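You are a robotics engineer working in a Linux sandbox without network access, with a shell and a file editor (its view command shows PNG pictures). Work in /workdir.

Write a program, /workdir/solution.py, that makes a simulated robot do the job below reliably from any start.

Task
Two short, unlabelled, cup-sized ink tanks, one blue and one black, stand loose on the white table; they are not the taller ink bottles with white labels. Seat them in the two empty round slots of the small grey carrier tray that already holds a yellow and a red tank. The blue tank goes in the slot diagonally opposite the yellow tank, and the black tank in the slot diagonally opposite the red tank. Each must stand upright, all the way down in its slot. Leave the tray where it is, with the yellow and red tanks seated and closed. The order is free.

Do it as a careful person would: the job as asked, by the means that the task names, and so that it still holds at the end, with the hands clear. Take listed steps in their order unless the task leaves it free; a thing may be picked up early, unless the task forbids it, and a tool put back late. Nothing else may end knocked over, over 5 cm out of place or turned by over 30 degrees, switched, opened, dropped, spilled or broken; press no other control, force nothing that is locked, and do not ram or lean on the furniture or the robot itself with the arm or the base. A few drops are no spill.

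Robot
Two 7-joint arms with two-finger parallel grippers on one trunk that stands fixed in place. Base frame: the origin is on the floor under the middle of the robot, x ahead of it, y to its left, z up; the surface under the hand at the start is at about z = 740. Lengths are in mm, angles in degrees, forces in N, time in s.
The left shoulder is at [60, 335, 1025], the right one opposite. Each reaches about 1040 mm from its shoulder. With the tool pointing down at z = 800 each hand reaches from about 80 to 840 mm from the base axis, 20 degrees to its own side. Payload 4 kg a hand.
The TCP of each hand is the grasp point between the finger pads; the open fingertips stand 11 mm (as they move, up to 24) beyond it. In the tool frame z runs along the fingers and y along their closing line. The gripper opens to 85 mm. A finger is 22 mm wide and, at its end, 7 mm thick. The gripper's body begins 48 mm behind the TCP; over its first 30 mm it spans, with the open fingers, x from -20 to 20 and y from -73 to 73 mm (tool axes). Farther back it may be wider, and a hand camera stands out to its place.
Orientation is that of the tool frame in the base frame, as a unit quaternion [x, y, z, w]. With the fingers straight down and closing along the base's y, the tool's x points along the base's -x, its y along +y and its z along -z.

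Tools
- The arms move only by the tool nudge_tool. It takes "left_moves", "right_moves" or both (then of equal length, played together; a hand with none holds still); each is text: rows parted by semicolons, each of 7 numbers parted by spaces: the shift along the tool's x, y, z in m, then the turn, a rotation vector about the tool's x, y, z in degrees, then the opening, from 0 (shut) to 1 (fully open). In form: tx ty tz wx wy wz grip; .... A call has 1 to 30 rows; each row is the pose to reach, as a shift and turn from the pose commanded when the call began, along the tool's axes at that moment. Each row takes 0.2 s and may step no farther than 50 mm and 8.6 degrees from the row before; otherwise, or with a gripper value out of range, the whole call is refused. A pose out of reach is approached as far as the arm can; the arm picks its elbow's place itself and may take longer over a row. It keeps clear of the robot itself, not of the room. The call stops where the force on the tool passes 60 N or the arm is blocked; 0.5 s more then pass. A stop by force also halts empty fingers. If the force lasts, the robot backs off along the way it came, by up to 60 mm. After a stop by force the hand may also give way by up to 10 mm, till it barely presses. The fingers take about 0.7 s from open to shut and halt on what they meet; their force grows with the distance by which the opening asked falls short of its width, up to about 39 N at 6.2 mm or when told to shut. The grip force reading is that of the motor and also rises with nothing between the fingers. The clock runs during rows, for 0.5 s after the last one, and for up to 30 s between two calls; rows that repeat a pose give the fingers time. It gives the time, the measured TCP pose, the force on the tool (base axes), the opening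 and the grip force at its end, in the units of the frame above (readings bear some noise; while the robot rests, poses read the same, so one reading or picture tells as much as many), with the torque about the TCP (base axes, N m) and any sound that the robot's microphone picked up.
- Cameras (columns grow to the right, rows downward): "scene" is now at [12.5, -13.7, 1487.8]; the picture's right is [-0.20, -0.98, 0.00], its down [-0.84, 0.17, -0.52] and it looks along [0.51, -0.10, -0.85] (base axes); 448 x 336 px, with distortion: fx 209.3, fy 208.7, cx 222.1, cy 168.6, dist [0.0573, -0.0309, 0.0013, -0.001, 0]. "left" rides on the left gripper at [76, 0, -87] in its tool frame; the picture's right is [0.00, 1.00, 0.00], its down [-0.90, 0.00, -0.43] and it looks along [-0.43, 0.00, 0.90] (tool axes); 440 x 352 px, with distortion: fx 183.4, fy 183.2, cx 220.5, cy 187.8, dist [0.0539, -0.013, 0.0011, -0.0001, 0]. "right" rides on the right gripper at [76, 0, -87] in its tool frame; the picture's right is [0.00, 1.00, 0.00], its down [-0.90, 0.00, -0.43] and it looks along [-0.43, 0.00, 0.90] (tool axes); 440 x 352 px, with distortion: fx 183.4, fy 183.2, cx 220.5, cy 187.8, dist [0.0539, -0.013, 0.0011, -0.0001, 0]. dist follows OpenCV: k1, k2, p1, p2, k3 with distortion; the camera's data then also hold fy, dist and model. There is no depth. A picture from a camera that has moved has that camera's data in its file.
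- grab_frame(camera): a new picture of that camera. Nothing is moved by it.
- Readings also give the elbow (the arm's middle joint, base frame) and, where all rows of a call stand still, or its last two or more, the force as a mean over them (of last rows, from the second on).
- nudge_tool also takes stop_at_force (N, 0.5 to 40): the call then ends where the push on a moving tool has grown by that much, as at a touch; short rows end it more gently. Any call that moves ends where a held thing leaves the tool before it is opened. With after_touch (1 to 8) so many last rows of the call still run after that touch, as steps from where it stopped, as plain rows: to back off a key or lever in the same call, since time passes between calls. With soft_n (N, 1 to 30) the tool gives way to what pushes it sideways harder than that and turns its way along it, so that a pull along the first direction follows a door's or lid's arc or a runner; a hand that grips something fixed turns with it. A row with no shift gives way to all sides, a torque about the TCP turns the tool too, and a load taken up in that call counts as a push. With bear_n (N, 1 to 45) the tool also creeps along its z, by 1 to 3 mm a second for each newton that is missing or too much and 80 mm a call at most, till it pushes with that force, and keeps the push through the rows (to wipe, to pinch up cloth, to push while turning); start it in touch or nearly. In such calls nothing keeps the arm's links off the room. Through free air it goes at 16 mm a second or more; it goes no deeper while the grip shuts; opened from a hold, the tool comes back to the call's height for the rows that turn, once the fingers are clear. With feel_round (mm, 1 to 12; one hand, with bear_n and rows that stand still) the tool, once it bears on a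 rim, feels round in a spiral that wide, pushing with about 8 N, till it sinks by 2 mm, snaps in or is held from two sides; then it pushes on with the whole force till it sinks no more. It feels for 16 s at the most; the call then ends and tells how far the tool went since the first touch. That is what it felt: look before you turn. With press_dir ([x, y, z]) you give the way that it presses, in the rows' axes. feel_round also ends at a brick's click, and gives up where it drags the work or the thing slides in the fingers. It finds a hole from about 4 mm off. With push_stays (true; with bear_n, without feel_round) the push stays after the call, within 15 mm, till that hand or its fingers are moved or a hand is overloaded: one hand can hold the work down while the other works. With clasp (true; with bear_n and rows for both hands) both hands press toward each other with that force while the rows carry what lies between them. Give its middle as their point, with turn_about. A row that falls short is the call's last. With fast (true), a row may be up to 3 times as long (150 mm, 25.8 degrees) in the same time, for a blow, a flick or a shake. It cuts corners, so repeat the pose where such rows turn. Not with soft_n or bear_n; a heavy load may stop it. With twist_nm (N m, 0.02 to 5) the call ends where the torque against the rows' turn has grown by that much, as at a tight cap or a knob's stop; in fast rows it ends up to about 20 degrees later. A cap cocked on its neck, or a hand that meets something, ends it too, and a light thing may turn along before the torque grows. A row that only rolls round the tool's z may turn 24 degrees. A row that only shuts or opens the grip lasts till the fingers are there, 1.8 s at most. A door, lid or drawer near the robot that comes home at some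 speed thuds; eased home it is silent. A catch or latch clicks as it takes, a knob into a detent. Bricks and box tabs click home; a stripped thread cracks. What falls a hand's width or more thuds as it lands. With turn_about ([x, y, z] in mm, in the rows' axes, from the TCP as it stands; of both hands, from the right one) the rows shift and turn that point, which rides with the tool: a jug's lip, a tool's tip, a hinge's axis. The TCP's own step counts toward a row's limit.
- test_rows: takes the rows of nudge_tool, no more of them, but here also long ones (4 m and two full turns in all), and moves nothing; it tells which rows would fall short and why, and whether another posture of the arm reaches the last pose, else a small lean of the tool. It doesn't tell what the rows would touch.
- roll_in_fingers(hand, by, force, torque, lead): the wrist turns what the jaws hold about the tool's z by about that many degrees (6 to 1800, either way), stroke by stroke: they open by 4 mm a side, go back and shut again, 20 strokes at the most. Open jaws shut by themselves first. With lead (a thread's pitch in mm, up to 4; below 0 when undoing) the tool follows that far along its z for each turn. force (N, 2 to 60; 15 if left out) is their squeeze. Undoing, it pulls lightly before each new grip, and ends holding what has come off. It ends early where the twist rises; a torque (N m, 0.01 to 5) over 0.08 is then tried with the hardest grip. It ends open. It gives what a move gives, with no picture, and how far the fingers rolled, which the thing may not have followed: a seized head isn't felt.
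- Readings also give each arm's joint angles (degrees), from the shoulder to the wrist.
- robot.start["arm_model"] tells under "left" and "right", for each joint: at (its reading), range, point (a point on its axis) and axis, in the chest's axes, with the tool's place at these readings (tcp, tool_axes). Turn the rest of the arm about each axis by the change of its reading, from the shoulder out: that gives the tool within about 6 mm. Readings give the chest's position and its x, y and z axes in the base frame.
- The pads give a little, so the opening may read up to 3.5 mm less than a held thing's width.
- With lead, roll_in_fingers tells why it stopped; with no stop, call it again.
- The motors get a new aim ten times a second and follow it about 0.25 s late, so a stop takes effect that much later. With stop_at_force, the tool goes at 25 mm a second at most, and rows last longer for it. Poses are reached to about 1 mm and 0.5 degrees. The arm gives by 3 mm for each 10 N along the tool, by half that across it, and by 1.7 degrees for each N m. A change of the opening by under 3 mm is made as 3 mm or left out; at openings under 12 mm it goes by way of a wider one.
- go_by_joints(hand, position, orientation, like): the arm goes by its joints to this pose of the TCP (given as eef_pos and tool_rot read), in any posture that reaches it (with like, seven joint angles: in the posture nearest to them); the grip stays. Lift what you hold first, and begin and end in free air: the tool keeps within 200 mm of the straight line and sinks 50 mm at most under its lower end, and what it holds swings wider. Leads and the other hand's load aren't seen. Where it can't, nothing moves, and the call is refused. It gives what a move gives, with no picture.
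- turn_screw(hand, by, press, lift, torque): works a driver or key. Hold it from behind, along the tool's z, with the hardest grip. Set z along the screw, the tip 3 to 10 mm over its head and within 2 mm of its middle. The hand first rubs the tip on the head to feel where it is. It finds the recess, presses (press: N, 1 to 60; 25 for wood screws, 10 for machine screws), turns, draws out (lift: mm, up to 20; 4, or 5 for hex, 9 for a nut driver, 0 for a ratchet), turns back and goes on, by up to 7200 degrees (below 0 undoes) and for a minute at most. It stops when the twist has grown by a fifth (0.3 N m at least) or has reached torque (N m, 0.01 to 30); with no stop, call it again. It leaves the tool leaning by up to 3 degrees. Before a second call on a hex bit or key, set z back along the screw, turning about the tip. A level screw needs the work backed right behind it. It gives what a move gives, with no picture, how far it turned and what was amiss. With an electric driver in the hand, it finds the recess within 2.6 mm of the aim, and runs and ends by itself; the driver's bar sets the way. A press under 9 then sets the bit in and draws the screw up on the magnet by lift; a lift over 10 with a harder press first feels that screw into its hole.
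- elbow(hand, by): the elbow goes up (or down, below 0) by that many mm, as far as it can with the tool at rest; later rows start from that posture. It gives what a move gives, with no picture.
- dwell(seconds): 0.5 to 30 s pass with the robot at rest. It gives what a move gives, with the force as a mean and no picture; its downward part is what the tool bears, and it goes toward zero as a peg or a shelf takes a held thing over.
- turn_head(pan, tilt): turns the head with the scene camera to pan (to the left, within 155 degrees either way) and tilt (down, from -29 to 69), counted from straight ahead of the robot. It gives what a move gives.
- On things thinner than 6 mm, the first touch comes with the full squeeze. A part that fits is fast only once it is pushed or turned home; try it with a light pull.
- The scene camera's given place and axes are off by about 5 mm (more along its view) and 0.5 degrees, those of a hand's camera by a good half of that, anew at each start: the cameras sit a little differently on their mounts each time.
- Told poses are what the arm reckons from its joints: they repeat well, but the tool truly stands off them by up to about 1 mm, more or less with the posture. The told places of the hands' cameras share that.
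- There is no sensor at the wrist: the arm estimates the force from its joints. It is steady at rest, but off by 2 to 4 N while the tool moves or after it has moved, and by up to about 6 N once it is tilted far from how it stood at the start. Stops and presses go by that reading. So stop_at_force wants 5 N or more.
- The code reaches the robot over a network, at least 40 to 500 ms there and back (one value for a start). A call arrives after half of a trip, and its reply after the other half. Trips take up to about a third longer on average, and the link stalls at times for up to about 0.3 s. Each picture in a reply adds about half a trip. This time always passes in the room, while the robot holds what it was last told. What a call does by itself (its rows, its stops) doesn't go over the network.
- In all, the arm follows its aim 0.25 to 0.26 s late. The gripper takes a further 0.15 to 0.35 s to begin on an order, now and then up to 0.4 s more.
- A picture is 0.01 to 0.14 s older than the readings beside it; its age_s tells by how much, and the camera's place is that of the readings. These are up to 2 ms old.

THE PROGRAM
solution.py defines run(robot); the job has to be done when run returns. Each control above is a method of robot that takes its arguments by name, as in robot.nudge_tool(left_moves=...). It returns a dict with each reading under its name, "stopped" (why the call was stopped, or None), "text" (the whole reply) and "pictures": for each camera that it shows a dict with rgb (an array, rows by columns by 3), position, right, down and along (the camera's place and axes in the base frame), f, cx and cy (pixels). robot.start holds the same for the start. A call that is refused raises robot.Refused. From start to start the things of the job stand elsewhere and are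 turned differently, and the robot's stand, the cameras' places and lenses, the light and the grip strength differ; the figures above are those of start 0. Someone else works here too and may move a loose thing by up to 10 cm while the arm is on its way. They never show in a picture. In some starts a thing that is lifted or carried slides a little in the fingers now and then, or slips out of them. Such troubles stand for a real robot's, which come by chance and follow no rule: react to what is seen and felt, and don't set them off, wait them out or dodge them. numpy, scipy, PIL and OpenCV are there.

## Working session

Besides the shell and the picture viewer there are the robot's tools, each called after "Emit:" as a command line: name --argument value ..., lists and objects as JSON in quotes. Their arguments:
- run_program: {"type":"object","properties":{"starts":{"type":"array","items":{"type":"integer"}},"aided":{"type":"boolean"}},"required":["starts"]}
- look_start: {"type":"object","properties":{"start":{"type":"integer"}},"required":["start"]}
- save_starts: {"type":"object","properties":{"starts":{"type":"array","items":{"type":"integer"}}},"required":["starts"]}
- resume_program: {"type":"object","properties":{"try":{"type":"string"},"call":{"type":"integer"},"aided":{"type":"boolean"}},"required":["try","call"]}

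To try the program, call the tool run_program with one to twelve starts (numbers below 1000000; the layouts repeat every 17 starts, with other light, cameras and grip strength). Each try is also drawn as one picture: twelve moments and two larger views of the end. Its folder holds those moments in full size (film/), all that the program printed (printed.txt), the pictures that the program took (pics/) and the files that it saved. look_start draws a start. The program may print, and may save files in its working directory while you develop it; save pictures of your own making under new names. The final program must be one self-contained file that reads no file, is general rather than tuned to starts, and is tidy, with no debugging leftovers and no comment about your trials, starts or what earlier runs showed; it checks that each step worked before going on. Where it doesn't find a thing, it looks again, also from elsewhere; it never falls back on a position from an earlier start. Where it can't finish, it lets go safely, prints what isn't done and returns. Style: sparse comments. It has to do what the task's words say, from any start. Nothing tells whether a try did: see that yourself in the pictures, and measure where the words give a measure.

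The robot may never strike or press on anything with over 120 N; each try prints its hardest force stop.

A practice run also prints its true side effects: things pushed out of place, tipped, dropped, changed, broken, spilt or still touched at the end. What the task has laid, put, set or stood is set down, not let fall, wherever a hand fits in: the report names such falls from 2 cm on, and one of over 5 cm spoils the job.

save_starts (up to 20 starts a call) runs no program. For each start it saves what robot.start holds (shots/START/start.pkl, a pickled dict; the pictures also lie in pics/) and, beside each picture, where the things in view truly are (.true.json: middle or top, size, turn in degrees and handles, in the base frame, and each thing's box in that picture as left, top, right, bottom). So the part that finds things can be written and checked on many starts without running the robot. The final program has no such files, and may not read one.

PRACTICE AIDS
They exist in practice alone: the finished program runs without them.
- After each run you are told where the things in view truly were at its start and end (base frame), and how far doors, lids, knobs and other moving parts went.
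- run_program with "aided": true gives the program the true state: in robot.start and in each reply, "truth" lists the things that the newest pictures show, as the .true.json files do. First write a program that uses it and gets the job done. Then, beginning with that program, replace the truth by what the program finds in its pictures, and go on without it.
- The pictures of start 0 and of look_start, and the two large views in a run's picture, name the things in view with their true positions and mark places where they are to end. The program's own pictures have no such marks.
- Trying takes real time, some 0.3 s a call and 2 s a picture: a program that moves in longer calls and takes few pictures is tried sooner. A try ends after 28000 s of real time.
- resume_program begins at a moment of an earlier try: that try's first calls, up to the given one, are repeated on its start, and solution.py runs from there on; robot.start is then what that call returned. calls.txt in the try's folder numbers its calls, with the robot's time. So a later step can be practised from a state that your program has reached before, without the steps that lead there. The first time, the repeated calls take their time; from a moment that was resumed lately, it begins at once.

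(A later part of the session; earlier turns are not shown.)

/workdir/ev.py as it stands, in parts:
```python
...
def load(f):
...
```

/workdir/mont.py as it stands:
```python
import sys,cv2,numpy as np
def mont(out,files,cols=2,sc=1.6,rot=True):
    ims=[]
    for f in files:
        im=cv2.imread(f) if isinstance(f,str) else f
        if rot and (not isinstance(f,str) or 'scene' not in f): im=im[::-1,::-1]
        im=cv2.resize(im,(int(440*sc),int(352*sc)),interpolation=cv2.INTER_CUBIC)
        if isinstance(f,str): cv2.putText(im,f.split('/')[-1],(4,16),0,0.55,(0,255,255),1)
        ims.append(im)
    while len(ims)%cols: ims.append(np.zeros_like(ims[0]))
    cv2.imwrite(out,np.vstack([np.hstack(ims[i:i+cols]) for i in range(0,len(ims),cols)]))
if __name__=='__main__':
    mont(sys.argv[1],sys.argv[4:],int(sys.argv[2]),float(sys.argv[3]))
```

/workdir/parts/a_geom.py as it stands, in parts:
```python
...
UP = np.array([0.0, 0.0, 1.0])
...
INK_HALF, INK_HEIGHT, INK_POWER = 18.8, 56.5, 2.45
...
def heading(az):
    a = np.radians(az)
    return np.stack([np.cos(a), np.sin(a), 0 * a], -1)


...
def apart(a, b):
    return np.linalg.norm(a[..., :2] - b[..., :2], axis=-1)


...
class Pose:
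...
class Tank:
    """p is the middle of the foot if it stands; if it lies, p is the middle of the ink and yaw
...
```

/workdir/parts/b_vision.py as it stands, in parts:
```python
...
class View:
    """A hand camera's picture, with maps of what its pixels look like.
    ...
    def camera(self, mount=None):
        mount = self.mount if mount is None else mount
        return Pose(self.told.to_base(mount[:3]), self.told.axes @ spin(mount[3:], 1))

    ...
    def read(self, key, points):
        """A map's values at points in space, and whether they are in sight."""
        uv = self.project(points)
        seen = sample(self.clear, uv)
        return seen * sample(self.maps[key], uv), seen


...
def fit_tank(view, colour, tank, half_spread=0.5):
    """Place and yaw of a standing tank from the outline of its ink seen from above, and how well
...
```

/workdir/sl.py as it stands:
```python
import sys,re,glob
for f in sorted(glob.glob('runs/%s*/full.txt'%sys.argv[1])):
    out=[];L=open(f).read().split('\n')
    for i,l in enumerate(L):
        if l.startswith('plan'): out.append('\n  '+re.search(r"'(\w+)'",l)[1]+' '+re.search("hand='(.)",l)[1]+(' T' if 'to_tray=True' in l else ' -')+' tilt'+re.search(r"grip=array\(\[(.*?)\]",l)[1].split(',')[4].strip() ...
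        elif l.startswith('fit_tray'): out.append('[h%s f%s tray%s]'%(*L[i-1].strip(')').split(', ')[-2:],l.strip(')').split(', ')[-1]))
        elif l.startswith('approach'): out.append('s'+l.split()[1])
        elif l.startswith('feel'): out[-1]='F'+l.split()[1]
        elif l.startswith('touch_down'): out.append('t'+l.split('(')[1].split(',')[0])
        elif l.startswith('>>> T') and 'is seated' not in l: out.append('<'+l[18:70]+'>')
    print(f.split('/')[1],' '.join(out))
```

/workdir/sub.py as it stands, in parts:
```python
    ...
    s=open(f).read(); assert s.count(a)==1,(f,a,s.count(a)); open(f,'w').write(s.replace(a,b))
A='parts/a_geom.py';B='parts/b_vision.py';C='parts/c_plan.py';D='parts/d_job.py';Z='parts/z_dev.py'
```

```bash
cd /workdir; python3 sl.py 018 | cut -c1-330; grep -n -E 'touch_down|feel|approach' runs/018_start45/full.txt; awk '/^approach/{n++} n>=2' runs/018_start45/full.txt | head -60 | cut -c1-230
```

```text
018_start40 
  black r - tilt45. <the black tank slipped, or the hand was stopped> t822.0 
  blue l - tilt45. t792.4 
  blue r T tilt45. <the blue tank slipped, or the hand was stopped> 
  blue r T tilt45. <the blue tank slipped, or the hand was stopped> t822.4 
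  blue r T tilt45. t792.5 [h18.6 f0.63 tray1.0] s1.1 t795.7 F-0.5 F-0.4 
  black r T tilt45. <the black tank slipped, or the hand was stopped> t822.9 
  black r T tilt45. t791.9 [h18.49 f0.24 tray1.0] s0.5 t795.9 F-0.5 F-0.5 F0.4 <the black tank does not stand all the way down> 
  black r T tilt45. <the black tank has been moved> 
  black r T tilt45. <the black tank has been moved> 
  black r T tilt45. <the black tank has been moved> 
  black r T tilt45. <the black tank has been moved> 
  black r T tilt45. <the black tank has been moved> 
  black r T tilt45. <the black tank has been moved> 
  black r T tilt45. <the black tank has been moved> 
  black r T tilt45. <the black tank has been moved> 
  black r T tilt45. <the black tank has been moved> 
  black r T tilt45. <the black tank has been moved> 
  black r T tilt45. <the black tank has been moved> 
  black r T tilt45. <the black tank has been moved> <no way to move the black tank> 
  black r T tilt45. <the black tank has been moved> 
  black r T tilt45. <the black tank has been moved> 
  black r T tilt45. <the black tank has been moved>
018_start41 
  blue r T tilt45. t823.5 
  blue r T tilt45. t797.6 [h18.46 f0.86 tray1.0] s0.5 t801.0 F-0.4 F-0.4 
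  black r T tilt45. t792.5 [h18.26 f0.57 tray1.0] s0.3 t795.6 F-0.6 F-0.4 F-0.4
018_start42 
  blue r T tilt45. t792.2 [h18.67 f0.91 tray1.0] s0.7 t795.4 F-0.5 F-0.5 
  black r T tilt45. t822.6 
  black r T tilt45. t797.0 [h18.52 f0.88 tray1.0] s0.0 t799.8 F-0.4 F-0.4 F-0.3
018_start43 
  blue r T tilt45. <the blue tank slipped, or the hand was stopped> t823.5 
  blue r T tilt45. <the blue tank slipped, or the hand was stopped> t823.8 
  blue r T tilt45. <the blue tank slipped, or the hand was stopped> t822.0 
  blue r T tilt45. t791.0 [h18.14 f0.83 tray1.0] s0.6 t794.1 F-0.9 F-0.9 
  black r T tilt45. t792.9 [h19.12 f0.62 tray1.0] s0.9 t796.5 F-0.6 F-0.5 F-0.2
018_start44 
  blue r T tilt45. t792.2 [h18.46 f0.83 tray1.0] s1.0 t795.3 F-0.6 F-0.7 
  black r T tilt45. <the black tank slipped, or the hand was stopped> t822.6 
  black r T tilt45. <the black tank slipped, or the hand was stopped> t822.5 
  black r T tilt45. t792.3 [h18.11 f0.39 tray1.0] s0.1 t796.0 F-0.4 F-0.7 F-0.5
018_start45 
  blue r T tilt45. t792.5 [h18.25 f0.77 tray1.0] s0.0 t795.7 F0.9 F1.4 
  black r T tilt45. t792.4 [h18.04 f0.48 tray1.0] s0.0 t795.9 F0.5 F1.7 <the blue tank does not stand all the way down> 
  black r - tilt45. <the black tank has been moved> 
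  black r - tilt45. <the black tank has been moved> 
  black r - tilt45. <the black tank has been moved> 
  black r - tilt45. <the black tank has been moved> 
  black r - tilt45. <the black tank has been moved> 
  black r - tilt45. <the black tank has been moved> 
  black r - tilt45. <the black tank has been moved> 
  black r - tilt45. <the black tank has been moved> 
  black r - tilt45. <the black tank has been moved> 
  black r - tilt45. <the black tank has been moved> 
  black r - tilt45. <the black tank has been moved> 
  black r - tilt45. <the black tank has been moved> 
  black r - tilt45. <the black tank has been moved> 
  black r - tilt45. <the black tank has been moved> 
  black r - tilt45. <the black tank has been moved> 
  black r - tilt45. <the black tank has been moved> 
  black r - tilt45. <the black tank has been moved> 
  black r - tilt45. <the black tank has been moved> 
  black r - tilt45. <the black tank has been moved> <no way to move the black tank>
018_start46 
  blue r T tilt45. t793.7 [h18.48 f0.79 tray1.0] s0.4 t797.1 F-1.3 F-1.0 
  black r T tilt45. t793.9 [h18.34 f0.45 tray1.0] s0.0 t796.6 F-1.4 F-0.9 F-1.6
018_start47 
  black r - tilt45. <the black tank slipped, or the hand was stopped> t822.4 
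  black r - tilt45. t791.7 
  blue r T tilt45. t791.9 [h18.6 f0.91 tray1.0] s0.8 t794.7 F-0.3 F-0.4 
  black r T tilt45. <the black tank slipped, or the hand was stopped> t822.0 
  black r T tilt45. t798.3 [h18.74 f0.82 tray1.0] s0.4 t801.4 F-0.2 F-0.2 F-0.1
73:touch_down (792.5, 'expected', 792.2)
84:approach 0.0
86:touch_down (795.7, 'expected', 795.8)
93:touch_down (766.2, 'expected', 766.3)
95:feel 0.9
99:touch_down (852.7, 'expected', 852.3)
101:feel 1.4
137:touch_down (792.4, 'expected', 792.0)
148:approach 0.0
150:touch_down (795.9, 'expected', 795.7)
157:touch_down (765.8, 'expected', 766.3)
159:feel 0.5
163:touch_down (853.0, 'expected', 852.3)
165:feel 1.7
approach 0.0
    #118 227.8 r 14 [819.6 -83.5 795.9] F [ 0.6 -1.6  0.7] w 41.5 q [  7  63  -3  68 -65  26  93] e [ 432 -292 1218] stopped in row 11 (right hand): the force on the tool changed by as much as 
touch_down (795.9, 'expected', 795.7)
    #119 229.5 r 2 [819.6 -83.5 795.8] F [ 0.9 -1.6  0.4] w 54.4 q [  7  63  -3  68 -65  26  93] e [ 432 -292 1218]  
    #120 231.7 r 7 [804.4 -99.4 875.1] F [ 0.4 -0.2  0. ] w 54.4 q [  7  54   0  72 -60  31  86] e [ 397 -294 1274]  
    #121 233.7 r 2 [804.6 -99.5 875.2] F [ 0.5 -0.2  0. ] w 0.0 q [  7  54   0  72 -60  31  86] e [ 397 -294 1274]  
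    #122 235.6 r 6 [ 765.3 -140.5  875.1] F [ 1.5 -0.7 -0.3] w 0.0 q [  1  49  -4  82 -64  28  95] e [ 377 -329 1301]  
    #123 237.4 r 5 [ 764.6 -140.4  777.7] F [ 0.  -1.4 -0.4] w 0.0 q [ -5  60 -15  83 -75  18 115] e [ 421 -367 1237]  
    #124 240.3 r 13 [ 765.2 -140.2  765.8] F [ 1.8 -1.5  1. ] w 0.0 q [ -6  62 -17  83 -76  17 118] e [ 427 -374 1227] stopped in row 10 (right hand): the force on the tool changed by as much as 
touch_down (765.8, 'expected', 766.3)
    #125 242.6 r 8 [ 765.  -139.7  875.6] F [ 0.7 -0.7  0.2] w 0.0 q [  0  49  -5  82 -63  28  95] e [ 378 -333 1301]  
feel 0.5
    #126 245.6 r 11 [869.7 -79.2 874.3] F [ 0.2 -1.2 -0.3] w 0.0 q [  9  65   6  46 -51  45  73] e [ 437 -277 1204]  
    #127 247.0 r 3 [869.9 -79.8 864.2] F [ 0.8 -0.8 -0.6] w 0.0 q [  8  65   5  46 -52  44  74] e [ 439 -279 1200]  
    #128 249.9 r 13 [870.4 -79.2 853. ] F [ 1.8 -1.3  0.7] w 0.0 q [  9  66   6  46 -53  44  74] e [ 442 -276 1192] stopped in row 11 (right hand): the force on the tool changed by as much as 
touch_down (853.0, 'expected', 852.3)
    #129 251.4 r 4 [869.6 -79.2 875.2] F [ 1.4 -0.9  0.1] w 0.0 q [  9  65   6  46 -52  45  72] e [ 437 -276 1203]  
feel 1.7
>>> Trying again: the blue tank does not stand all the way down
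    #130 252.8 r 3 [870.7 -79.4 874.7] F [ 2.  -0.7 -0.9] w 0.0 q [  9  65   6  45 -52  46  72] e [ 438 -276 1202]  
    #131 257.8 r 21 [ 419.2 -430.7 1008.8] F [-0.7 -0.2 -1.4] w 0.0 q [ 11  -5  32 124 -11  37  29] e [  29 -342 1444]  
    #132 go_by_joints r [ 419.9 -429.6 1010. ] q [ 11  -5  32 124 -10  37  29]
    #133 260.8 r 2 [ 419.9 -429.6 1010. ] F [-1.2 -0.1 -1.2] w 85.2 q [ 11  -5  32 124 -10  37  29] e [  28 -343 1444]  
    #134 262.0 r 2 [ 419.9 -429.6 1010. ] F [-1.2 -0.2 -1.2] w 85.2 q [ 11  -5  32 124 -10  37  29] e [  28 -343 1444]  
    #135 266.7 r 20 [750.5 -25.1 895.5] F [ 0.4 -0.7 -0.5] w 85.2 q [ 32  46  11  86 -25   5  15] e [ 318 -175 1319]  
    #136 pic 24 []
    #137 269.8 r 9 [ 795.3 -157.7  894.6] F [-0.2 -0.2 -0.8] w 85.2 q [  6  46  -7  85 -18   5  26] e [ 361 -302 1318]  
    #138 pic 25 []
    #139 272.4 r 7 [815.4 -76.9 875.5] F [-0.4 -0.1 -0.6] w 85.2 q [ 21  51   5  76 -28   8  26] e [ 370 -218 1287]  
    #140 pic 26 []
find_tank ('black', 0.5, Tank(p=array([839.5, -71.9, 740. ]), yaw=0.0, lying=False, half=18.8))
fit_tank ('black', array([833.5, -72.1, 740. ]), 1, 19.4, 0.24)
    #141 test_rows every row is in reach
plan ('black', Plan(hand='right', grip=array([827.8, -83.6, 792. ,  45. ,  45. ]), path=[array([827.8, -83.6, 822. ,  45. ,  45. ]), array([ 777.4, -122.4,  822. ,   40.1,   45. ]), array([675.1, -45. , 822. ,  25.2,  45. ])], end
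    #142 276.1 r 8 [828.1 -84.2 875.2] F [ 0.1 -0.1 -0.3] w 85.2 q [ -3  59 -25  64 -17  24  54] e [ 420 -352 1241]  
    #143 elbow r [827.5 -83.2 875.4] q [  6  57  -5  64 -48  30  74]
    #144 279.8 r 3 [827.9 -83.8 874.8] F [ 0.5 -0.5 -0.4] w 85.2 q [  6  57  -5  65 -48  29  75] e [ 410 -299 1256]  
    #145 pic 27 []
fit_tank ('black', array([840.7, -71.8, 740. ]), 7, 17.62, 0.0)
still_there ('black', np.False_)
>>> Trying again: the black tank has been moved
    #146 281.6 r 3 [827.9 -83.7 875. ] F [ 0.8 -0.5 -1. ] w 85.2 q [  6  57  -4  65 -48  29  74] e [ 410 -296 1256]  
    #147 286.4 r 20 [ 419.4 -429.5 1009.5] F [-1.   1.  -0.2] w 85.2 q [  6  -5  28 124 -11  38  30] e [  29 -339 1444]  
    #148 go_by_joints r [ 419.7 -429.5 1009.5] q [  6  -5  28 124 -11  38  30]
    #149 288.6 r 2 [ 419.7 -429.5 1009.6] F [-1.   1.  -0.2] w 85.2 q [  6  -5  28 124 -11  38  30] e [  30 -339 1444]  
    #150 289.8 r 2 [ 419.7 -429.5 1009.6] F [-1.   1.  -0.2] w 85.2 q [  6  -5  28 124 -11  38  30] e [  30 -339 1444]  
    #151 294.5 r 20 [758.7 -24.9 897. ] F [ 0.3 -1.3 -0.9] w 85.2 q [ 32  46  12  84 -20   6  10] e [ 321 -173 1315]  
    #152 pic 28 []
    #153 297.6 r 9 [ 803.6 -157.8  896.4] F [-0.4 -0.8 -0.3] w 85.2 q [  6  47  -8  83 -13   6  22] e [ 365 -305 1314]  
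    #154 pic 29 []
    #155 300.2 r 7 [824.3 -76.3 876.2] F [-0.3 -0.5 -0.1] w 85.2 q [ 20  52   3  74 -16   9  14] e [ 375 -222 1282]  
    #156 pic 30 []
find_tank ('black', 0.49, Tank(p=array([839.5, -71.9, 740. ]), yaw=0.0, lying=False, half=18.8))
fit_tank ('black', array([841. , -72.8, 740. ]), 42, 16.39, 0.15)
    #157 test_rows every row is in reach
plan ('black', Plan(hand='right', grip=array([827.8, -83.6, 792. ,  45. ,  45. ]), path=[array([827.8, -83.6, 822. ,  45. ,  45. ]), array([ 777.4, -122.4,  822. ,   40.1,   45. ]), array([675.1, -45. , 822. ,  25.2,  45. ])], end
    #158 304.0 r 8 [828.  -83.5 875.6] F [ 1.1 -0.8 -0.4] w 85.2 q [ -4  60 -29  64  -9  24  50] e [ 422 -363 1237]  
    #159 elbow r [827.8 -83.  875.7] q [  2  58 -14  64 -35  26  67]
    #160 307.4 r 3 [827.5 -84.4 874.6] F [-0.1 -1.1  0.3] w 85.2 q [  2  58 -14  64 -35  26  67] e [ 415 -325 1251]  
    #161 pic 31 []
```

```bash
cd /workdir && awk '/^approach/{n++} n>=2' runs/018_start40/full.txt | head -64 | cut -c1-230
```

```text
approach 0.5
    #262 488.0 r 14 [816.4  16.5 795.9] F [-0.1 -0.2  3.7] w 38.7 q [ 20  65   5  63 -68  24  83] e [ 420 -207 1204] stopped in row 11 (right hand): the force on the tool changed by as much as 
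touch_down (795.9, 'expected', 795.2)
    #263 489.5 r 2 [816.3  16.2 795.5] F [-0.4 -0.6  3.4] w 54.1 q [ 20  65   5  63 -68  24  83] e [ 420 -207 1204]  
    #264 491.6 r 7 [800.8   0.4 874.8] F [-2.  -0.2  2.3] w 54.1 q [ 21  56   9  67 -63  29  76] e [ 387 -211 1262]  
    #265 493.5 r 2 [800.7   1.1 874.7] F [-1.4 -0.6  2.5] w 0.0 q [ 21  56   9  67 -62  29  76] e [ 387 -211 1262]  
    #266 495.4 r 6 [760.5 -39.  875.6] F [ 0.4 -0.4  2.7] w 0.0 q [ 16  50   3  80 -70  25  90] e [ 371 -250 1296]  
    #267 497.1 r 5 [760.4 -39.9 777.1] F [-0.6  0.2  3.6] w 0.0 q [  8  60 -10  80 -85  15 115] e [ 422 -285 1234]  
    #268 500.0 r 13 [761.2 -39.  764.8] F [-0.2 -0.9  4.2] w 0.0 q [  7  62 -12  80 -87  14 118] e [ 428 -289 1224] stopped in row 11 (right hand): the force on the tool changed by as much as 
touch_down (764.8, 'expected', 766.3)
    #269 502.3 r 8 [761.  -38.7 874.6] F [ 1.2 -1.   3.1] w 0.0 q [ 15  50   2  80 -68  25  89] e [ 373 -253 1295]  
feel -0.5
    #270 505.2 r 11 [865.9  20.  874.2] F [-0.2 -0.4  2.8] w 0.0 q [ 19  68  14  40 -55  44  63] e [ 430 -206 1183]  
    #271 506.5 r 3 [866.5  20.2 863.1] F [0.9 0.  3.4] w 0.0 q [ 19  68  14  40 -55  43  64] e [ 432 -206 1178]  
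    #272 509.5 r 13 [866.5  20.9 850.8] F [ 1.  -0.1  4.6] w 0.0 q [ 20  69  15  41 -58  42  66] e [ 433 -203 1172] stopped in row 12 (right hand): the force on the tool changed by as much as 
touch_down (850.8, 'expected', 852.3)
    #273 511.0 r 4 [866.3  20.1 875.8] F [-1.  -1.7  0.9] w 0.0 q [ 20  68  16  39 -56  45  63] e [ 430 -204 1181]  
feel -0.5
    #274 512.9 r 6 [820.8  21.2 875.4] F [ 0.1 -0.8  4.1] w 0.0 q [ 23  59  12  59 -60  32  69] e [ 396 -196 1240]  
    #275 514.2 r 3 [820.1  20.8 862.7] F [ 0.2 -1.1  4.2] w 0.0 q [ 22  60  11  60 -60  31  70] e [ 399 -195 1235]  
    #276 517.4 r 13 [821.   22.7 851.7] F [-0.6 -0.5  4.9] w 0.0 q [ 22  61   9  60 -61  29  72] e [ 403 -199 1229] stopped in row 13 (right hand): the force on the tool changed by as much as 
touch_down (851.7, 'expected', 852.3)
    #277 518.8 r 4 [821.2  22.4 874.7] F [ 0.2 -0.1  2.1] w 0.0 q [ 22  59  11  60 -59  31  69] e [ 396 -197 1241]  
feel 0.4
>>> Trying again: the black tank does not stand all the way down
    #278 520.1 r 3 [821.2  22.4 874.7] F [ 0.3 -0.1  2.1] w 0.0 q [ 22  59  11  60 -59  31  69] e [ 396 -197 1241]  
    #279 525.2 r 22 [ 419.5 -429.9 1010.3] F [-2.   0.1  2.3] w 0.0 q [ 28  -7  48 124  -6  38  24] e [  24 -358 1443]  
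    #280 go_by_joints r [ 419.8 -429.9 1010.3] q [ 14  -5  36 124 -10  38  28]
    #281 528.8 r 2 [ 419.8 -429.9 1010.3] F [-1.   0.1  3.3] w 85.1 q [ 14  -5  36 124 -10  38  28] e [  29 -345 1444]  
    #282 529.9 r 2 [ 419.8 -429.9 1010.3] F [-0.9  0.2  3.3] w 85.1 q [ 14  -5  36 124 -10  38  28] e [  29 -345 1444]  
    #283 534.9 r 22 [742.8  65.  895.9] F [-0.7 -0.2  3. ] w 85.1 q [ 38  49  12  78 -20   9   9] e [ 314 -136 1299]  
    #284 pic 52 []
    #285 537.7 r 9 [802.6 -62.  895.9] F [0.4 0.4 2. ] w 85.1 q [ 15  49  -4  77 -19   9  26] e [ 368 -250 1300]  
    #286 pic 53 []
    #287 540.3 r 7 [812.8  21.4 875. ] F [-0.2  0.6  3.8] w 85.1 q [ 28  56   6  67 -20  13  17] e [ 370 -175 1263]  
    #288 pic 54 []
find_tank ('black', 0.53, Tank(p=array([835.4,  28.3, 740. ]), yaw=0.0, lying=False, half=18.8))
fit_tank ('black', array([828.7,  28.8, 740. ]), -1, 20.06, 0.2)
    #289 test_rows every row is in reach
plan ('black', Plan(hand='right', grip=array([823.7,  16.6, 792. ,  45. ,  45. ]), path=[array([823.7,  16.6, 822. ,  45. ,  45. ]), array([774.2, -32.9, 822. ,  45. ,  45. ]), array([756. , -43.8, 822. ,  45.3,  45. ])], end=arra
    #290 543.5 r 7 [823.5  16.6 875.7] F [-0.4 -0.8  3.3] w 85.1 q [ 10  61 -19  58 -14  24  43] e [ 422 -274 1232]  
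    #291 pic 55 []
fit_tank ('black', array([828.2,  29. , 740. ]), -12, 19.73, 0.21)
still_there ('black', np.False_)
>>> Trying again: the black tank has been moved
    #292 545.1 r 3 [823.4  16.6 875.7] F [-0.4 -0.7  3.2] w 85.1 q [ 10  61 -19  58 -14  24  43] e [ 422 -274 1232]  
    #293 550.2 r 22 [ 420.1 -430.3 1010. ] F [ 0.  -1.6  3.5] w 85.1 q [-19  -3   5 123 -16  39  34] e [  36 -327 1445]  
    #294 go_by_joints r [ 420.3 -430.  1010. ] q [ 14  -5  35 124 -10  38  29]
    #295 553.5 r 2 [ 420.3 -430.  1010.2] F [-0.9 -0.5  3.8] w 85.1 q [ 14  -5  35 124 -10  38  29] e [  29 -344 1444]  
    #296 554.7 r 2 [ 420.3 -430.  1010.1] F [-0.9 -0.4  3.8] w 85.1 q [ 14  -5  35 124 -10  38  29] e [  29 -344 1444]  
    #297 559.8 r 22 [749.7  65.5 894.1] F [ 0.2 -1.2  2.8] w 85.1 q [ 38  50  12  76 -18  10   8] e [ 319 -136 1294]  
    #298 pic 56 []
    #299 562.6 r 9 [809.5 -61.4 894.8] F [-0.7 -1.3  4.1] w 85.1 q [ 16  50  -3  75 -19  11  26] e [ 372 -246 1295]  
    #300 pic 57 []
    #301 565.0 r 7 [820.8  21.5 874.7] F [ 1.2 -1.2  3.2] w 85.1 q [ 28  56   7  65 -20  15  17] e [ 373 -171 1257]  
    #302 pic 58 []
find_tank ('black', 0.53, Tank(p=array([835.4,  28.3, 740. ]), yaw=0.0, lying=False, half=18.8))
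fit_tank ('black', array([829.2,  28.6, 740. ]), -33, 19.66, 0.28)
    #303 test_rows every row is in reach
plan ('black', Plan(hand='right', grip=array([823.7,  16.6, 792. ,  45. ,  45. ]), path=[array([823.7,  16.6, 822. ,  45. ,  45. ]), array([774.2, -32.9, 822. ,  45. ,  45. ]), array([756. , -43.8, 822. ,  45.3,  45. ])], end=arra
    #304 568.4 r 7 [823.6  16.2 875.1] F [-0.5 -0.5  3.6] w 85.1 q [ 10  61 -19  58 -15  23  43] e [ 422 -274 1233]  
    #305 pic 59 []
fit_tank ('black', array([828.5,  29.3, 740. ]), -36, 19.33, 0.23)
still_there ('black', np.False_)
```

```bash
cd /workdir && cat vw.py; python3 vw.py 018_start45 24 25 26 27 && cp m1.png m2.png && python3 vw.py 018_start40 52 53 54 55
```

```text
import pickle,sys
from mont import mont
V=pickle.load(open('runs/%s/views.pkl'%sys.argv[1],'rb'))
ids=[int(a) for a in sys.argv[2:]]
mont('m1.png',[V[i]['pic']['rgb'][:,:,::-1].copy() for i in ids],cols=min(3,len(ids)),sc=1.2,rot=False)
```

View /workdir/m2.png

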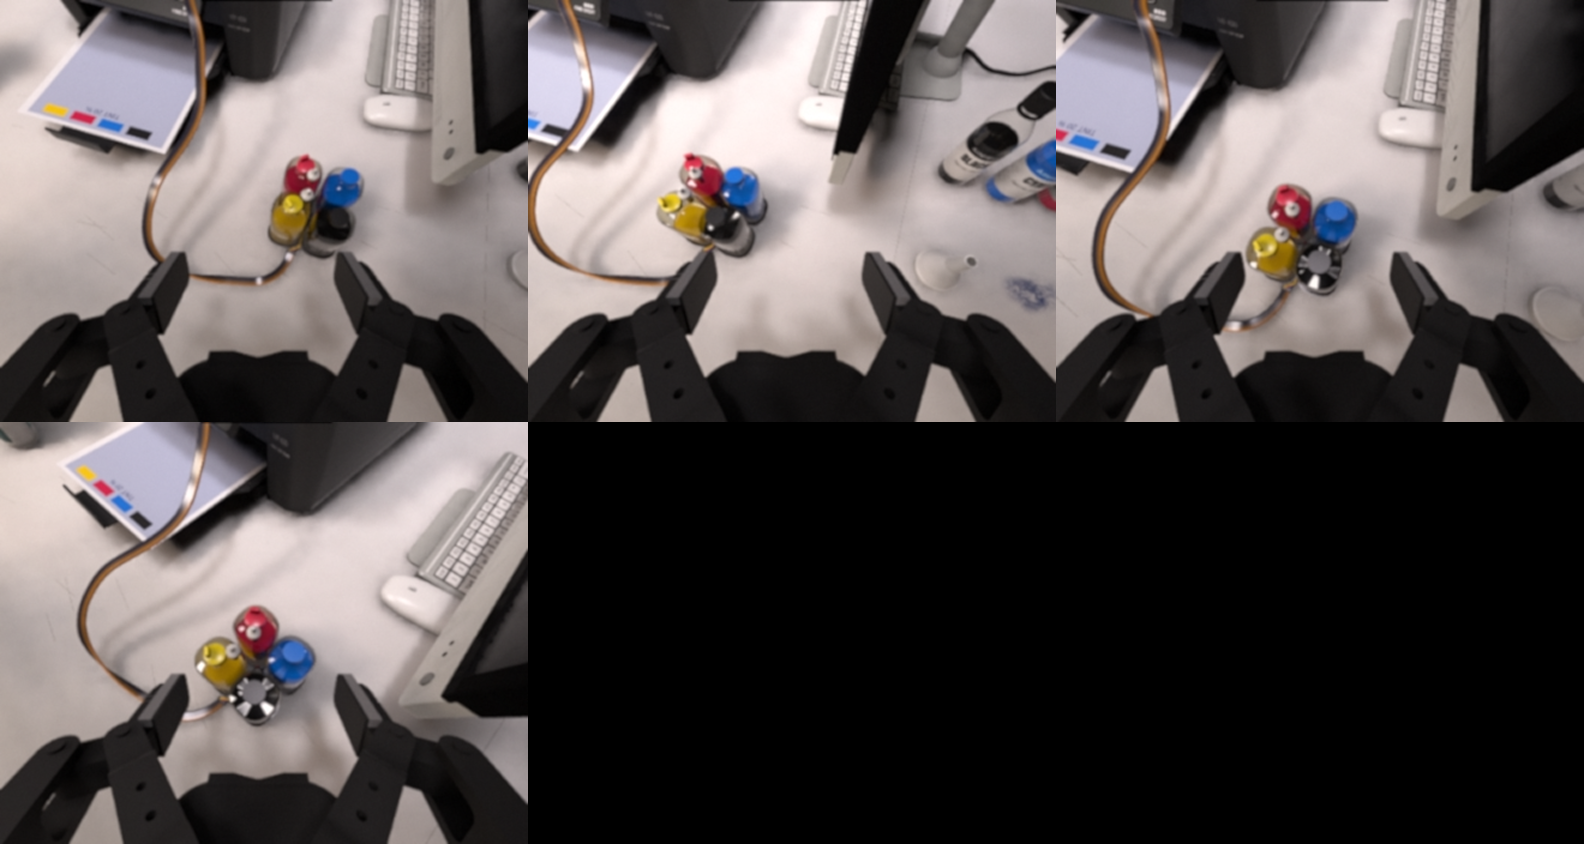

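View /workdir/m1.png

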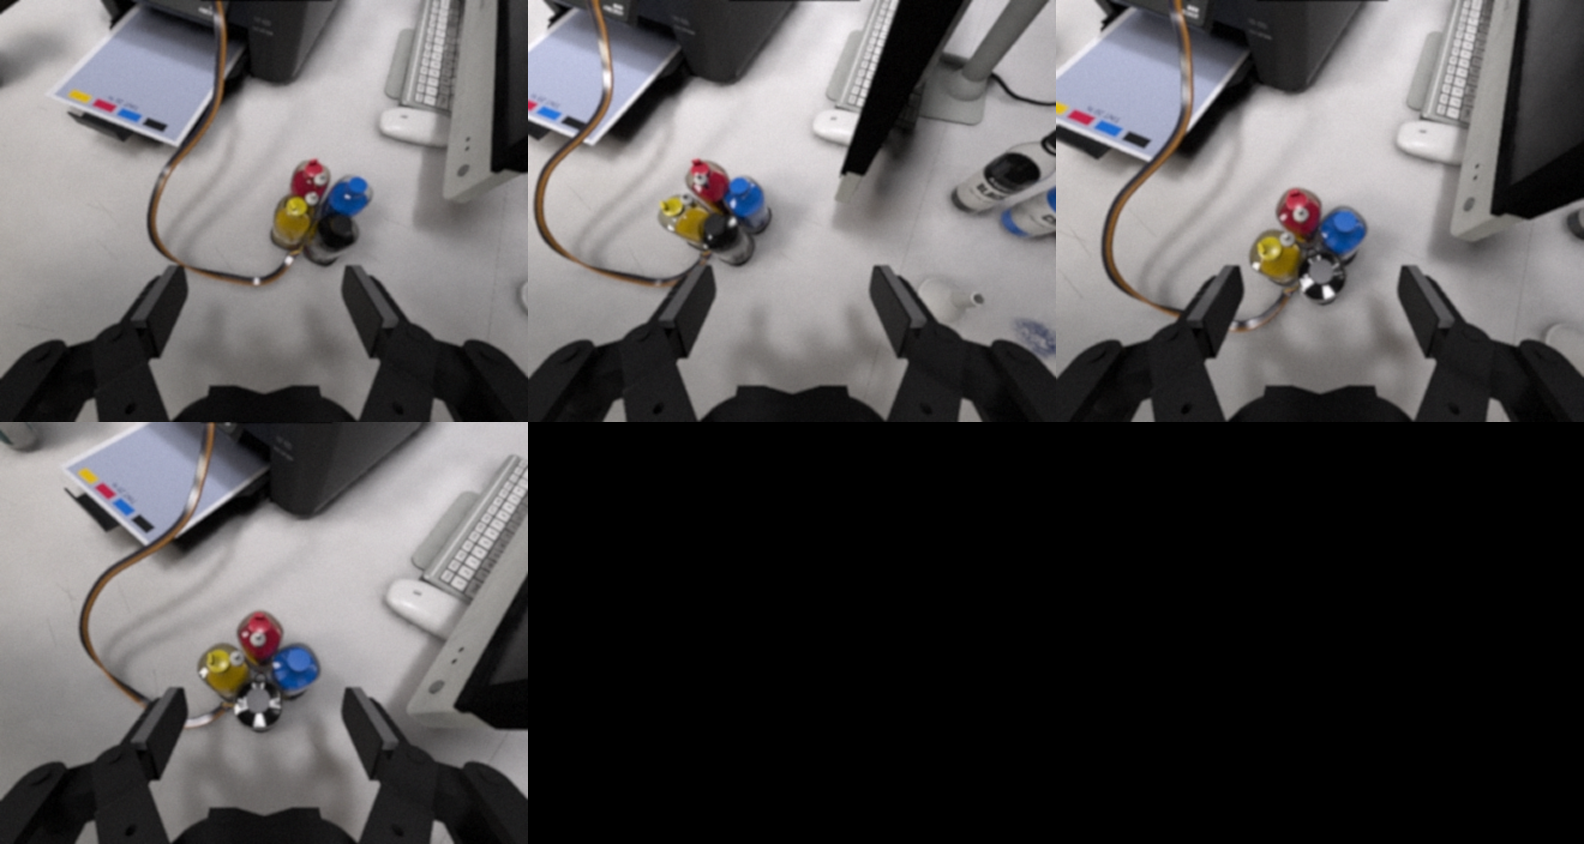

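```bash
cd /workdir && cat > e9.py <<'EOF'
import glob,re,pickle,numpy as np
from collections import defaultdict
R=defaultdict(list)
for f in sorted(glob.glob('runs/01[0-8]*/full.txt')):
    run=f.split('/')[1]
    try: V=pickle.load(open(f.replace('full.txt','views.pkl'),'rb'))
    except Exception: continue
    i=None
    for l in open(f):
        m=re.search(r' pic (\d+) ',l)
        if m: i=int(m[1])
        if l.startswith('fit_tank') and i<len(V):
            c=re.search(r"'(\w+)'",l)[1]; fit=float(l.strip().strip(')').split(', ')[-1])
            by=[b for b in V[i]['by'] if b in('inspect','pick','line_up','approach')]
            R[c,(by or ['?'])[-1]+('_hi' if V[i]['by'][-1]=='look_from' else '')].append((fit,run,i))
for k,v in sorted(R.items()):
    v=[x for x in v if not (x[1] in('018_start40','018_start45') and x[2]>(51 if x[1][-1]=='0' else 23))]
    v.sort(); print(k,len(v),np.percentile([x[0] for x in v],[5,25,50]).round(2),[(a,b[1:3]+b[9:].rjust(3,'_'),c) for a,b,c in v[:7]])
EOF
python3 e9.py
```

```text
('black', '?') 11 [0.47 0.61 0.64] [(0.36, '11_10', 32), (0.58, '11__8', 27), (0.61, '11_13', 46), (0.61, '11__2', 22), (0.64, '10__1', 27), (0.64, '11__3', 52), (0.75, '11_13', 60)]
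('black', '?_hi') 14 [0.28 0.32 0.34] [(0.27, '11_13', 61), (0.28, '11__4', 23), (0.3, '11__2', 23), (0.32, '10__1', 28), (0.32, '12__6', 39), (0.33, '11_10', 33), (0.33, '11__3', 72)]
('black', 'approach') 42 [0.34 0.56 0.69] [(0.23, '18_40', 51), (0.29, '12_11', 33), (0.34, '12__3', 28), (0.37, '18_44', 33), (0.4, '12__6', 38), (0.41, '12_11', 32), (0.48, '18_41', 28)]
('black', 'inspect_hi') 77 [0.58 0.78 0.81] [(0.34, '18_40', 47), (0.41, '18_40', 12), (0.55, '14__9', 20), (0.58, '13__9', 19), (0.58, '18_43', 34), (0.65, '11_10', 29), (0.66, '17__4', 31)]
('black', 'line_up') 22 [0.39 0.48 0.6 ] [(0.24, '18_40', 50), (0.39, '18_44', 32), (0.42, '13_12', 22), (0.45, '18_46', 22), (0.46, '17_12', 30), (0.48, '16_12', 26), (0.48, '18_45', 22)]
('black', 'pick') 63 [0.44 0.59 0.74] [(0.23, '18_40', 14), (0.25, '18_40', 49), (0.41, '18_45', 21), (0.44, '18_46', 21), (0.45, '13__9', 21), (0.46, '14__9', 22), (0.49, '16_14', 40)]
('black', 'pick_hi') 57 [0.6  0.73 0.8 ] [(0.52, '18_40', 48), (0.53, '18_40', 13), (0.59, '11__8', 25), (0.6, '18_43', 35), (0.61, '18_42', 25), (0.69, '11_13', 58), (0.69, '11__3', 50)]
('blue', '?') 13 [0.68 0.82 0.85] [(0.65, '11__8', 15), (0.7, '11_10', 20), (0.82, '11_13', 30), (0.82, '11_13', 39), (0.83, '10__1', 20), (0.83, '11__2', 15), (0.85, '10__0', 15)]
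('blue', '?_hi') 15 [0.55 0.65 0.72] [(0.52, '11__2', 16), (0.56, '12__6', 29), (0.61, '10_13', 21), (0.64, '12_13', 29), (0.66, '10__1', 21), (0.69, '10__5', 21), (0.7, '12_11', 19)]
('blue', 'approach') 45 [0.6  0.7  0.77] [(0.57, '12__6', 27), (0.58, '18_46', 16), (0.6, '13__9', 16), (0.62, '13_12', 16), (0.63, '12__3', 17), (0.65, '18_45', 16), (0.66, '16_12', 20)]
('blue', 'inspect_hi') 61 [0.77 0.81 0.86] [(0.33, '17__4', 16), (0.77, '11_10', 17), (0.77, '18_40', 30), (0.77, '18_40', 35), (0.77, '18_43', 12), (0.78, '11__8', 12), (0.78, '18_43', 27)]
('blue', 'line_up') 25 [0.66 0.82 0.85] [(0.52, '13__9', 15), (0.63, '18_40', 38), (0.76, '17_12', 23), (0.77, '14__9', 15), (0.77, '18_45', 15), (0.79, '18_46', 15), (0.82, '13_12', 15)]
('blue', 'pick') 60 [0.66 0.76 0.8 ] [(0.52, '11__3', 34), (0.62, '17_12', 22), (0.65, '18_44', 14), (0.66, '18_43', 29), (0.69, '14__0', 22), (0.69, '17__1', 22), (0.69, '18_41', 19)]
('blue', 'pick_hi') 57 [0.72 0.81 0.86] [(0.0, '17__4', 17), (0.67, '18_40', 36), (0.69, '18_43', 28), (0.73, '11__2', 13), (0.73, '18_40', 23), (0.77, '18_41', 18), (0.78, '11_10', 18)]
```

```bash
cd /workdir && cat > crop.py <<'EOF'
import pickle,sys,numpy as np,cv2
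def crops(items,out='m1.png',cols=6,sc=2.6):
    ims=[]
    for run,i in items:
        V=pickle.load(open('runs/%s/views.pkl'%run,'rb'))[i]
        im=V['pic']['rgb'][170:290,165:275,::-1]
        im=cv2.resize(im,None,fx=sc,fy=sc,interpolation=cv2.INTER_CUBIC); cv2.putText(im,'%s %d'%(run[1:3]+run[9:].rjust(3,'_'),i),(3,15),0,.5,(0,0,255),1); ims.append(im)
    while len(ims)%cols: ims.append(ims[0]*0)
    cv2.imwrite(out,np.vstack([np.hstack(ims[k:k+cols]) for k in range(0,len(ims),cols)]))
if __name__=='__main__':
    crops([('018_start40',i) for i in (12,13,14,47,49,50,51)]+[('018_start44',32),('018_start45',21),('018_start46',21),('013_start9',19),('013_start9',21),('018_start43',34),('018_start41',26),('018_start42',25)],cols=5)
EOF
python3 crop.py
```

```text
(no output)
```

View /workdir/m1.png

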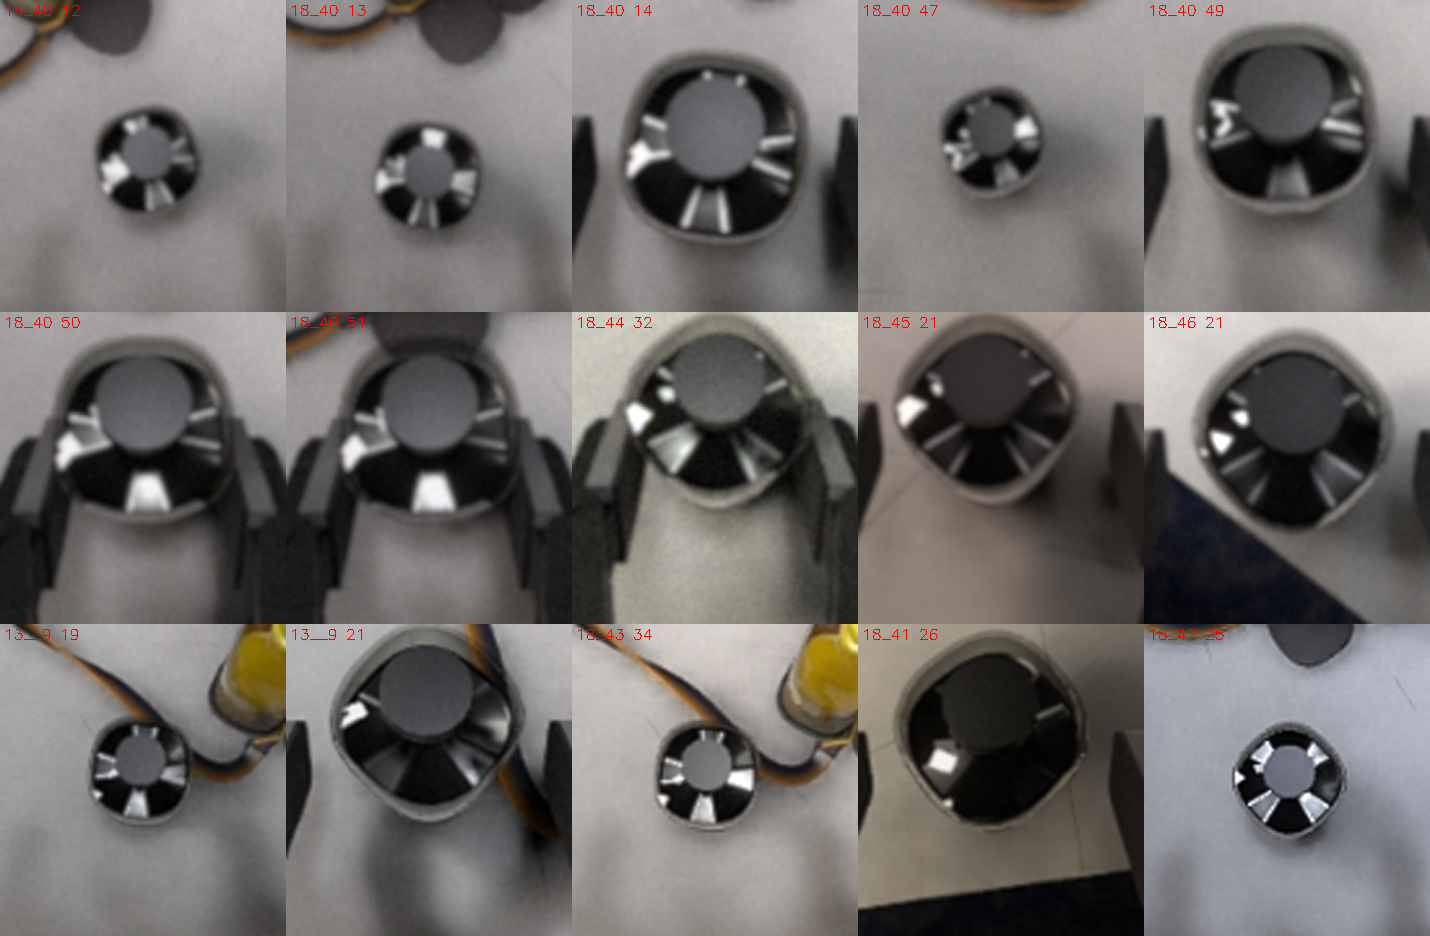

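```bash
cd /workdir && cat > e10.py <<'EOF'
import glob,re,pickle,numpy as np,sys
from collections import defaultdict
from multiprocessing import Pool
exec(''.join(open('parts/%s.py'%p).read() for p in('a_geom','b_vision','c_plan')))
def mk(V): return View(V['pic'],Pose(*V['told']),V['width'],V['mount'])
def parts(view,colour,tank,hs=0.5):
    t,fit=fit_tank(view,colour,tank,hs)
    eye=view.camera().p
    ring=t.p+UP*INK_HEIGHT+14*heading(np.arange(0,360,10))
    inked,seen=view.read(colour+' top',ring)
    at_cap=eye+(ring-eye)*((t.p[2]+80-eye[2])/(ring[0,2]-eye[2])); ok=apart(at_cap,t.p)>11
    a=inked.sum()/max(seen.sum(),12); b=(inked*ok).sum()/max((seen*ok).sum(),8)
    return t,fit,a,b
def one(f):
    run=f.split('/')[1]; out=[]
    try: V=pickle.load(open(f.replace('full.txt','views.pkl'),'rb'))
    except Exception: return out
    for l in open(f):
        m=re.search(r' pic (\d+) ',l)
        if m: i=int(m[1])
        if l.startswith('fit_tank') and i<len(V) and 'black' in l:
            by=[b for b in V[i]['by'] if b in('inspect','pick','line_up','approach')]
            if not by: continue
            p=np.array(re.search(r'array\(\[(.*?)\]',l)[1].split(','),float); yaw=float(l.split('), ')[1].split(',')[0])
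            k=by[-1]+('_hi' if V[i]['by'][-1]=='look_from' else '')
            if (run=='018_start40' and i>51) or (run=='018_start45' and i>23):
                if i>(63 if run[-1]=='0' else 35): continue
                k='slot'; p[:2]=(828,28) if run[-1]=='0' else (829,-72)
            v=mk(V[i]); t,fit,a,b=parts(v,'black',Tank(p,yaw),2.0 if k in('line_up','approach') else .5)
            out.append((k,fit,a,b,run[1:3]+run[9:].rjust(3,'_'),i))
            if k=='inspect_hi':
                for d in range(0,360,90):
                    t,fit,a,b=parts(v,'black',Tank(p+55*heading(d))); out.append(('neg',fit,a,b,run[1:3]+run[9:].rjust(3,'_'),i))
    return out
if __name__=='__main__':
    R=defaultdict(list)
    for o in Pool(4).map(one,sorted(glob.glob('runs/01[2-8]*/full.txt'))):
        for k,*r in o: R[k].append(r)
    for k,v in R.items():
        v.sort(reverse=k=='neg'); print(k,len(v),np.percentile([x[:3] for x in v],[0,5,50,95,100],axis=0).T.round(2).tolist())
        for x in v[:5]: print('    ',np.round(x[:3],2),x[3:])
EOF
nproc; time python3 e10.py
```

```text
2
inspect_hi 42 [[0.34, 0.58, 0.8, 0.91, 0.94], [0.35, 0.45, 0.67, 0.88, 0.9], [0.36, 0.41, 0.69, 0.89, 0.93]]
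     [0.34 0.35 0.36] ['18_40', 47]
     [0.41 0.37 0.4 ] ['18_40', 12]
     [0.58 0.45 0.43] ['14__9', 20]
     [0.6  0.46 0.41] ['13__9', 19]
     [0.62 0.51 0.44] ['18_43', 34]
neg 168 [[0.0, 0.0, 0.0, 0.0, 0.2], [0.0, 0.0, 0.0, 0.03, 1.0], [0.0, 0.0, 0.0, 0.0, 1.0]]
     [0.2 1.  1. ] ['12__7', 22]
     [0.03 0.77 0.65] ['18_46', 19]
     [0.02 0.7  0.59] ['13_12', 19]
     [0.01 0.31 0.  ] ['12_11', 22]
     [0. 1. 1.] ['18_41', 24]
pick_hi 42 [[0.51, 0.64, 0.8, 0.95, 0.95], [0.41, 0.48, 0.66, 0.98, 0.99], [0.33, 0.44, 0.7, 0.99, 1.0]]
     [0.51 0.41 0.33] ['18_40', 48]
     [0.55 0.42 0.41] ['18_40', 13]
     [0.64 0.51 0.44] ['18_43', 35]
     [0.64 0.53 0.55] ['18_42', 25]
     [0.64 0.67 0.73] ['12_13', 38]
pick 41 [[0.23, 0.42, 0.71, 0.86, 0.88], [0.29, 0.36, 0.46, 0.91, 0.94], [0.44, 0.5, 0.67, 0.93, 0.96]]
     [0.23 0.29 0.48] ['18_40', 14]
     [0.24 0.3  0.44] ['18_40', 49]
     [0.42 0.38 0.65] ['18_45', 21]
     [0.44 0.36 0.5 ] ['18_46', 21]
     [0.48 0.39 0.61] ['16_14', 40]
approach 42 [[0.23, 0.32, 0.69, 0.91, 0.95], [0.31, 0.35, 0.45, 0.52, 0.54], [0.54, 0.58, 0.71, 0.82, 0.82]]
     [0.23 0.31 0.55] ['18_40', 51]
     [0.29 0.32 0.54] ['12_11', 33]
     [0.32 0.35 0.6 ] ['12__3', 28]
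     [0.36 0.35 0.57] ['18_44', 33]
     [0.4  0.42 0.67] ['12__6', 38]
line_up 22 [[0.25, 0.38, 0.57, 0.86, 0.92], [0.32, 0.35, 0.42, 0.51, 0.52], [0.54, 0.56, 0.65, 0.79, 0.8]]
     [0.25 0.32 0.54] ['18_40', 50]
     [0.38 0.35 0.57] ['18_44', 32]
     [0.41 0.35 0.56] ['13_12', 22]
     [0.47 0.39 0.62] ['18_46', 22]
     [0.48 0.37 0.6 ] ['16_12', 26]
slot 12 [[0.09, 0.13, 0.2, 0.34, 0.36], [0.25, 0.26, 0.31, 0.37, 0.38], [0.35, 0.35, 0.39, 0.5, 0.51]]
     [0.09 0.25 0.36] ['18_45', 31]
     [0.15 0.28 0.38] ['18_45', 35]
     [0.15 0.28 0.35] ['18_40', 62]
     [0.16 0.28 0.35] ['18_40', 58]
     [0.18 0.29 0.41] ['18_45', 27]
real	0m9.706s
user	0m18.027s
sys	0m0.969s
```

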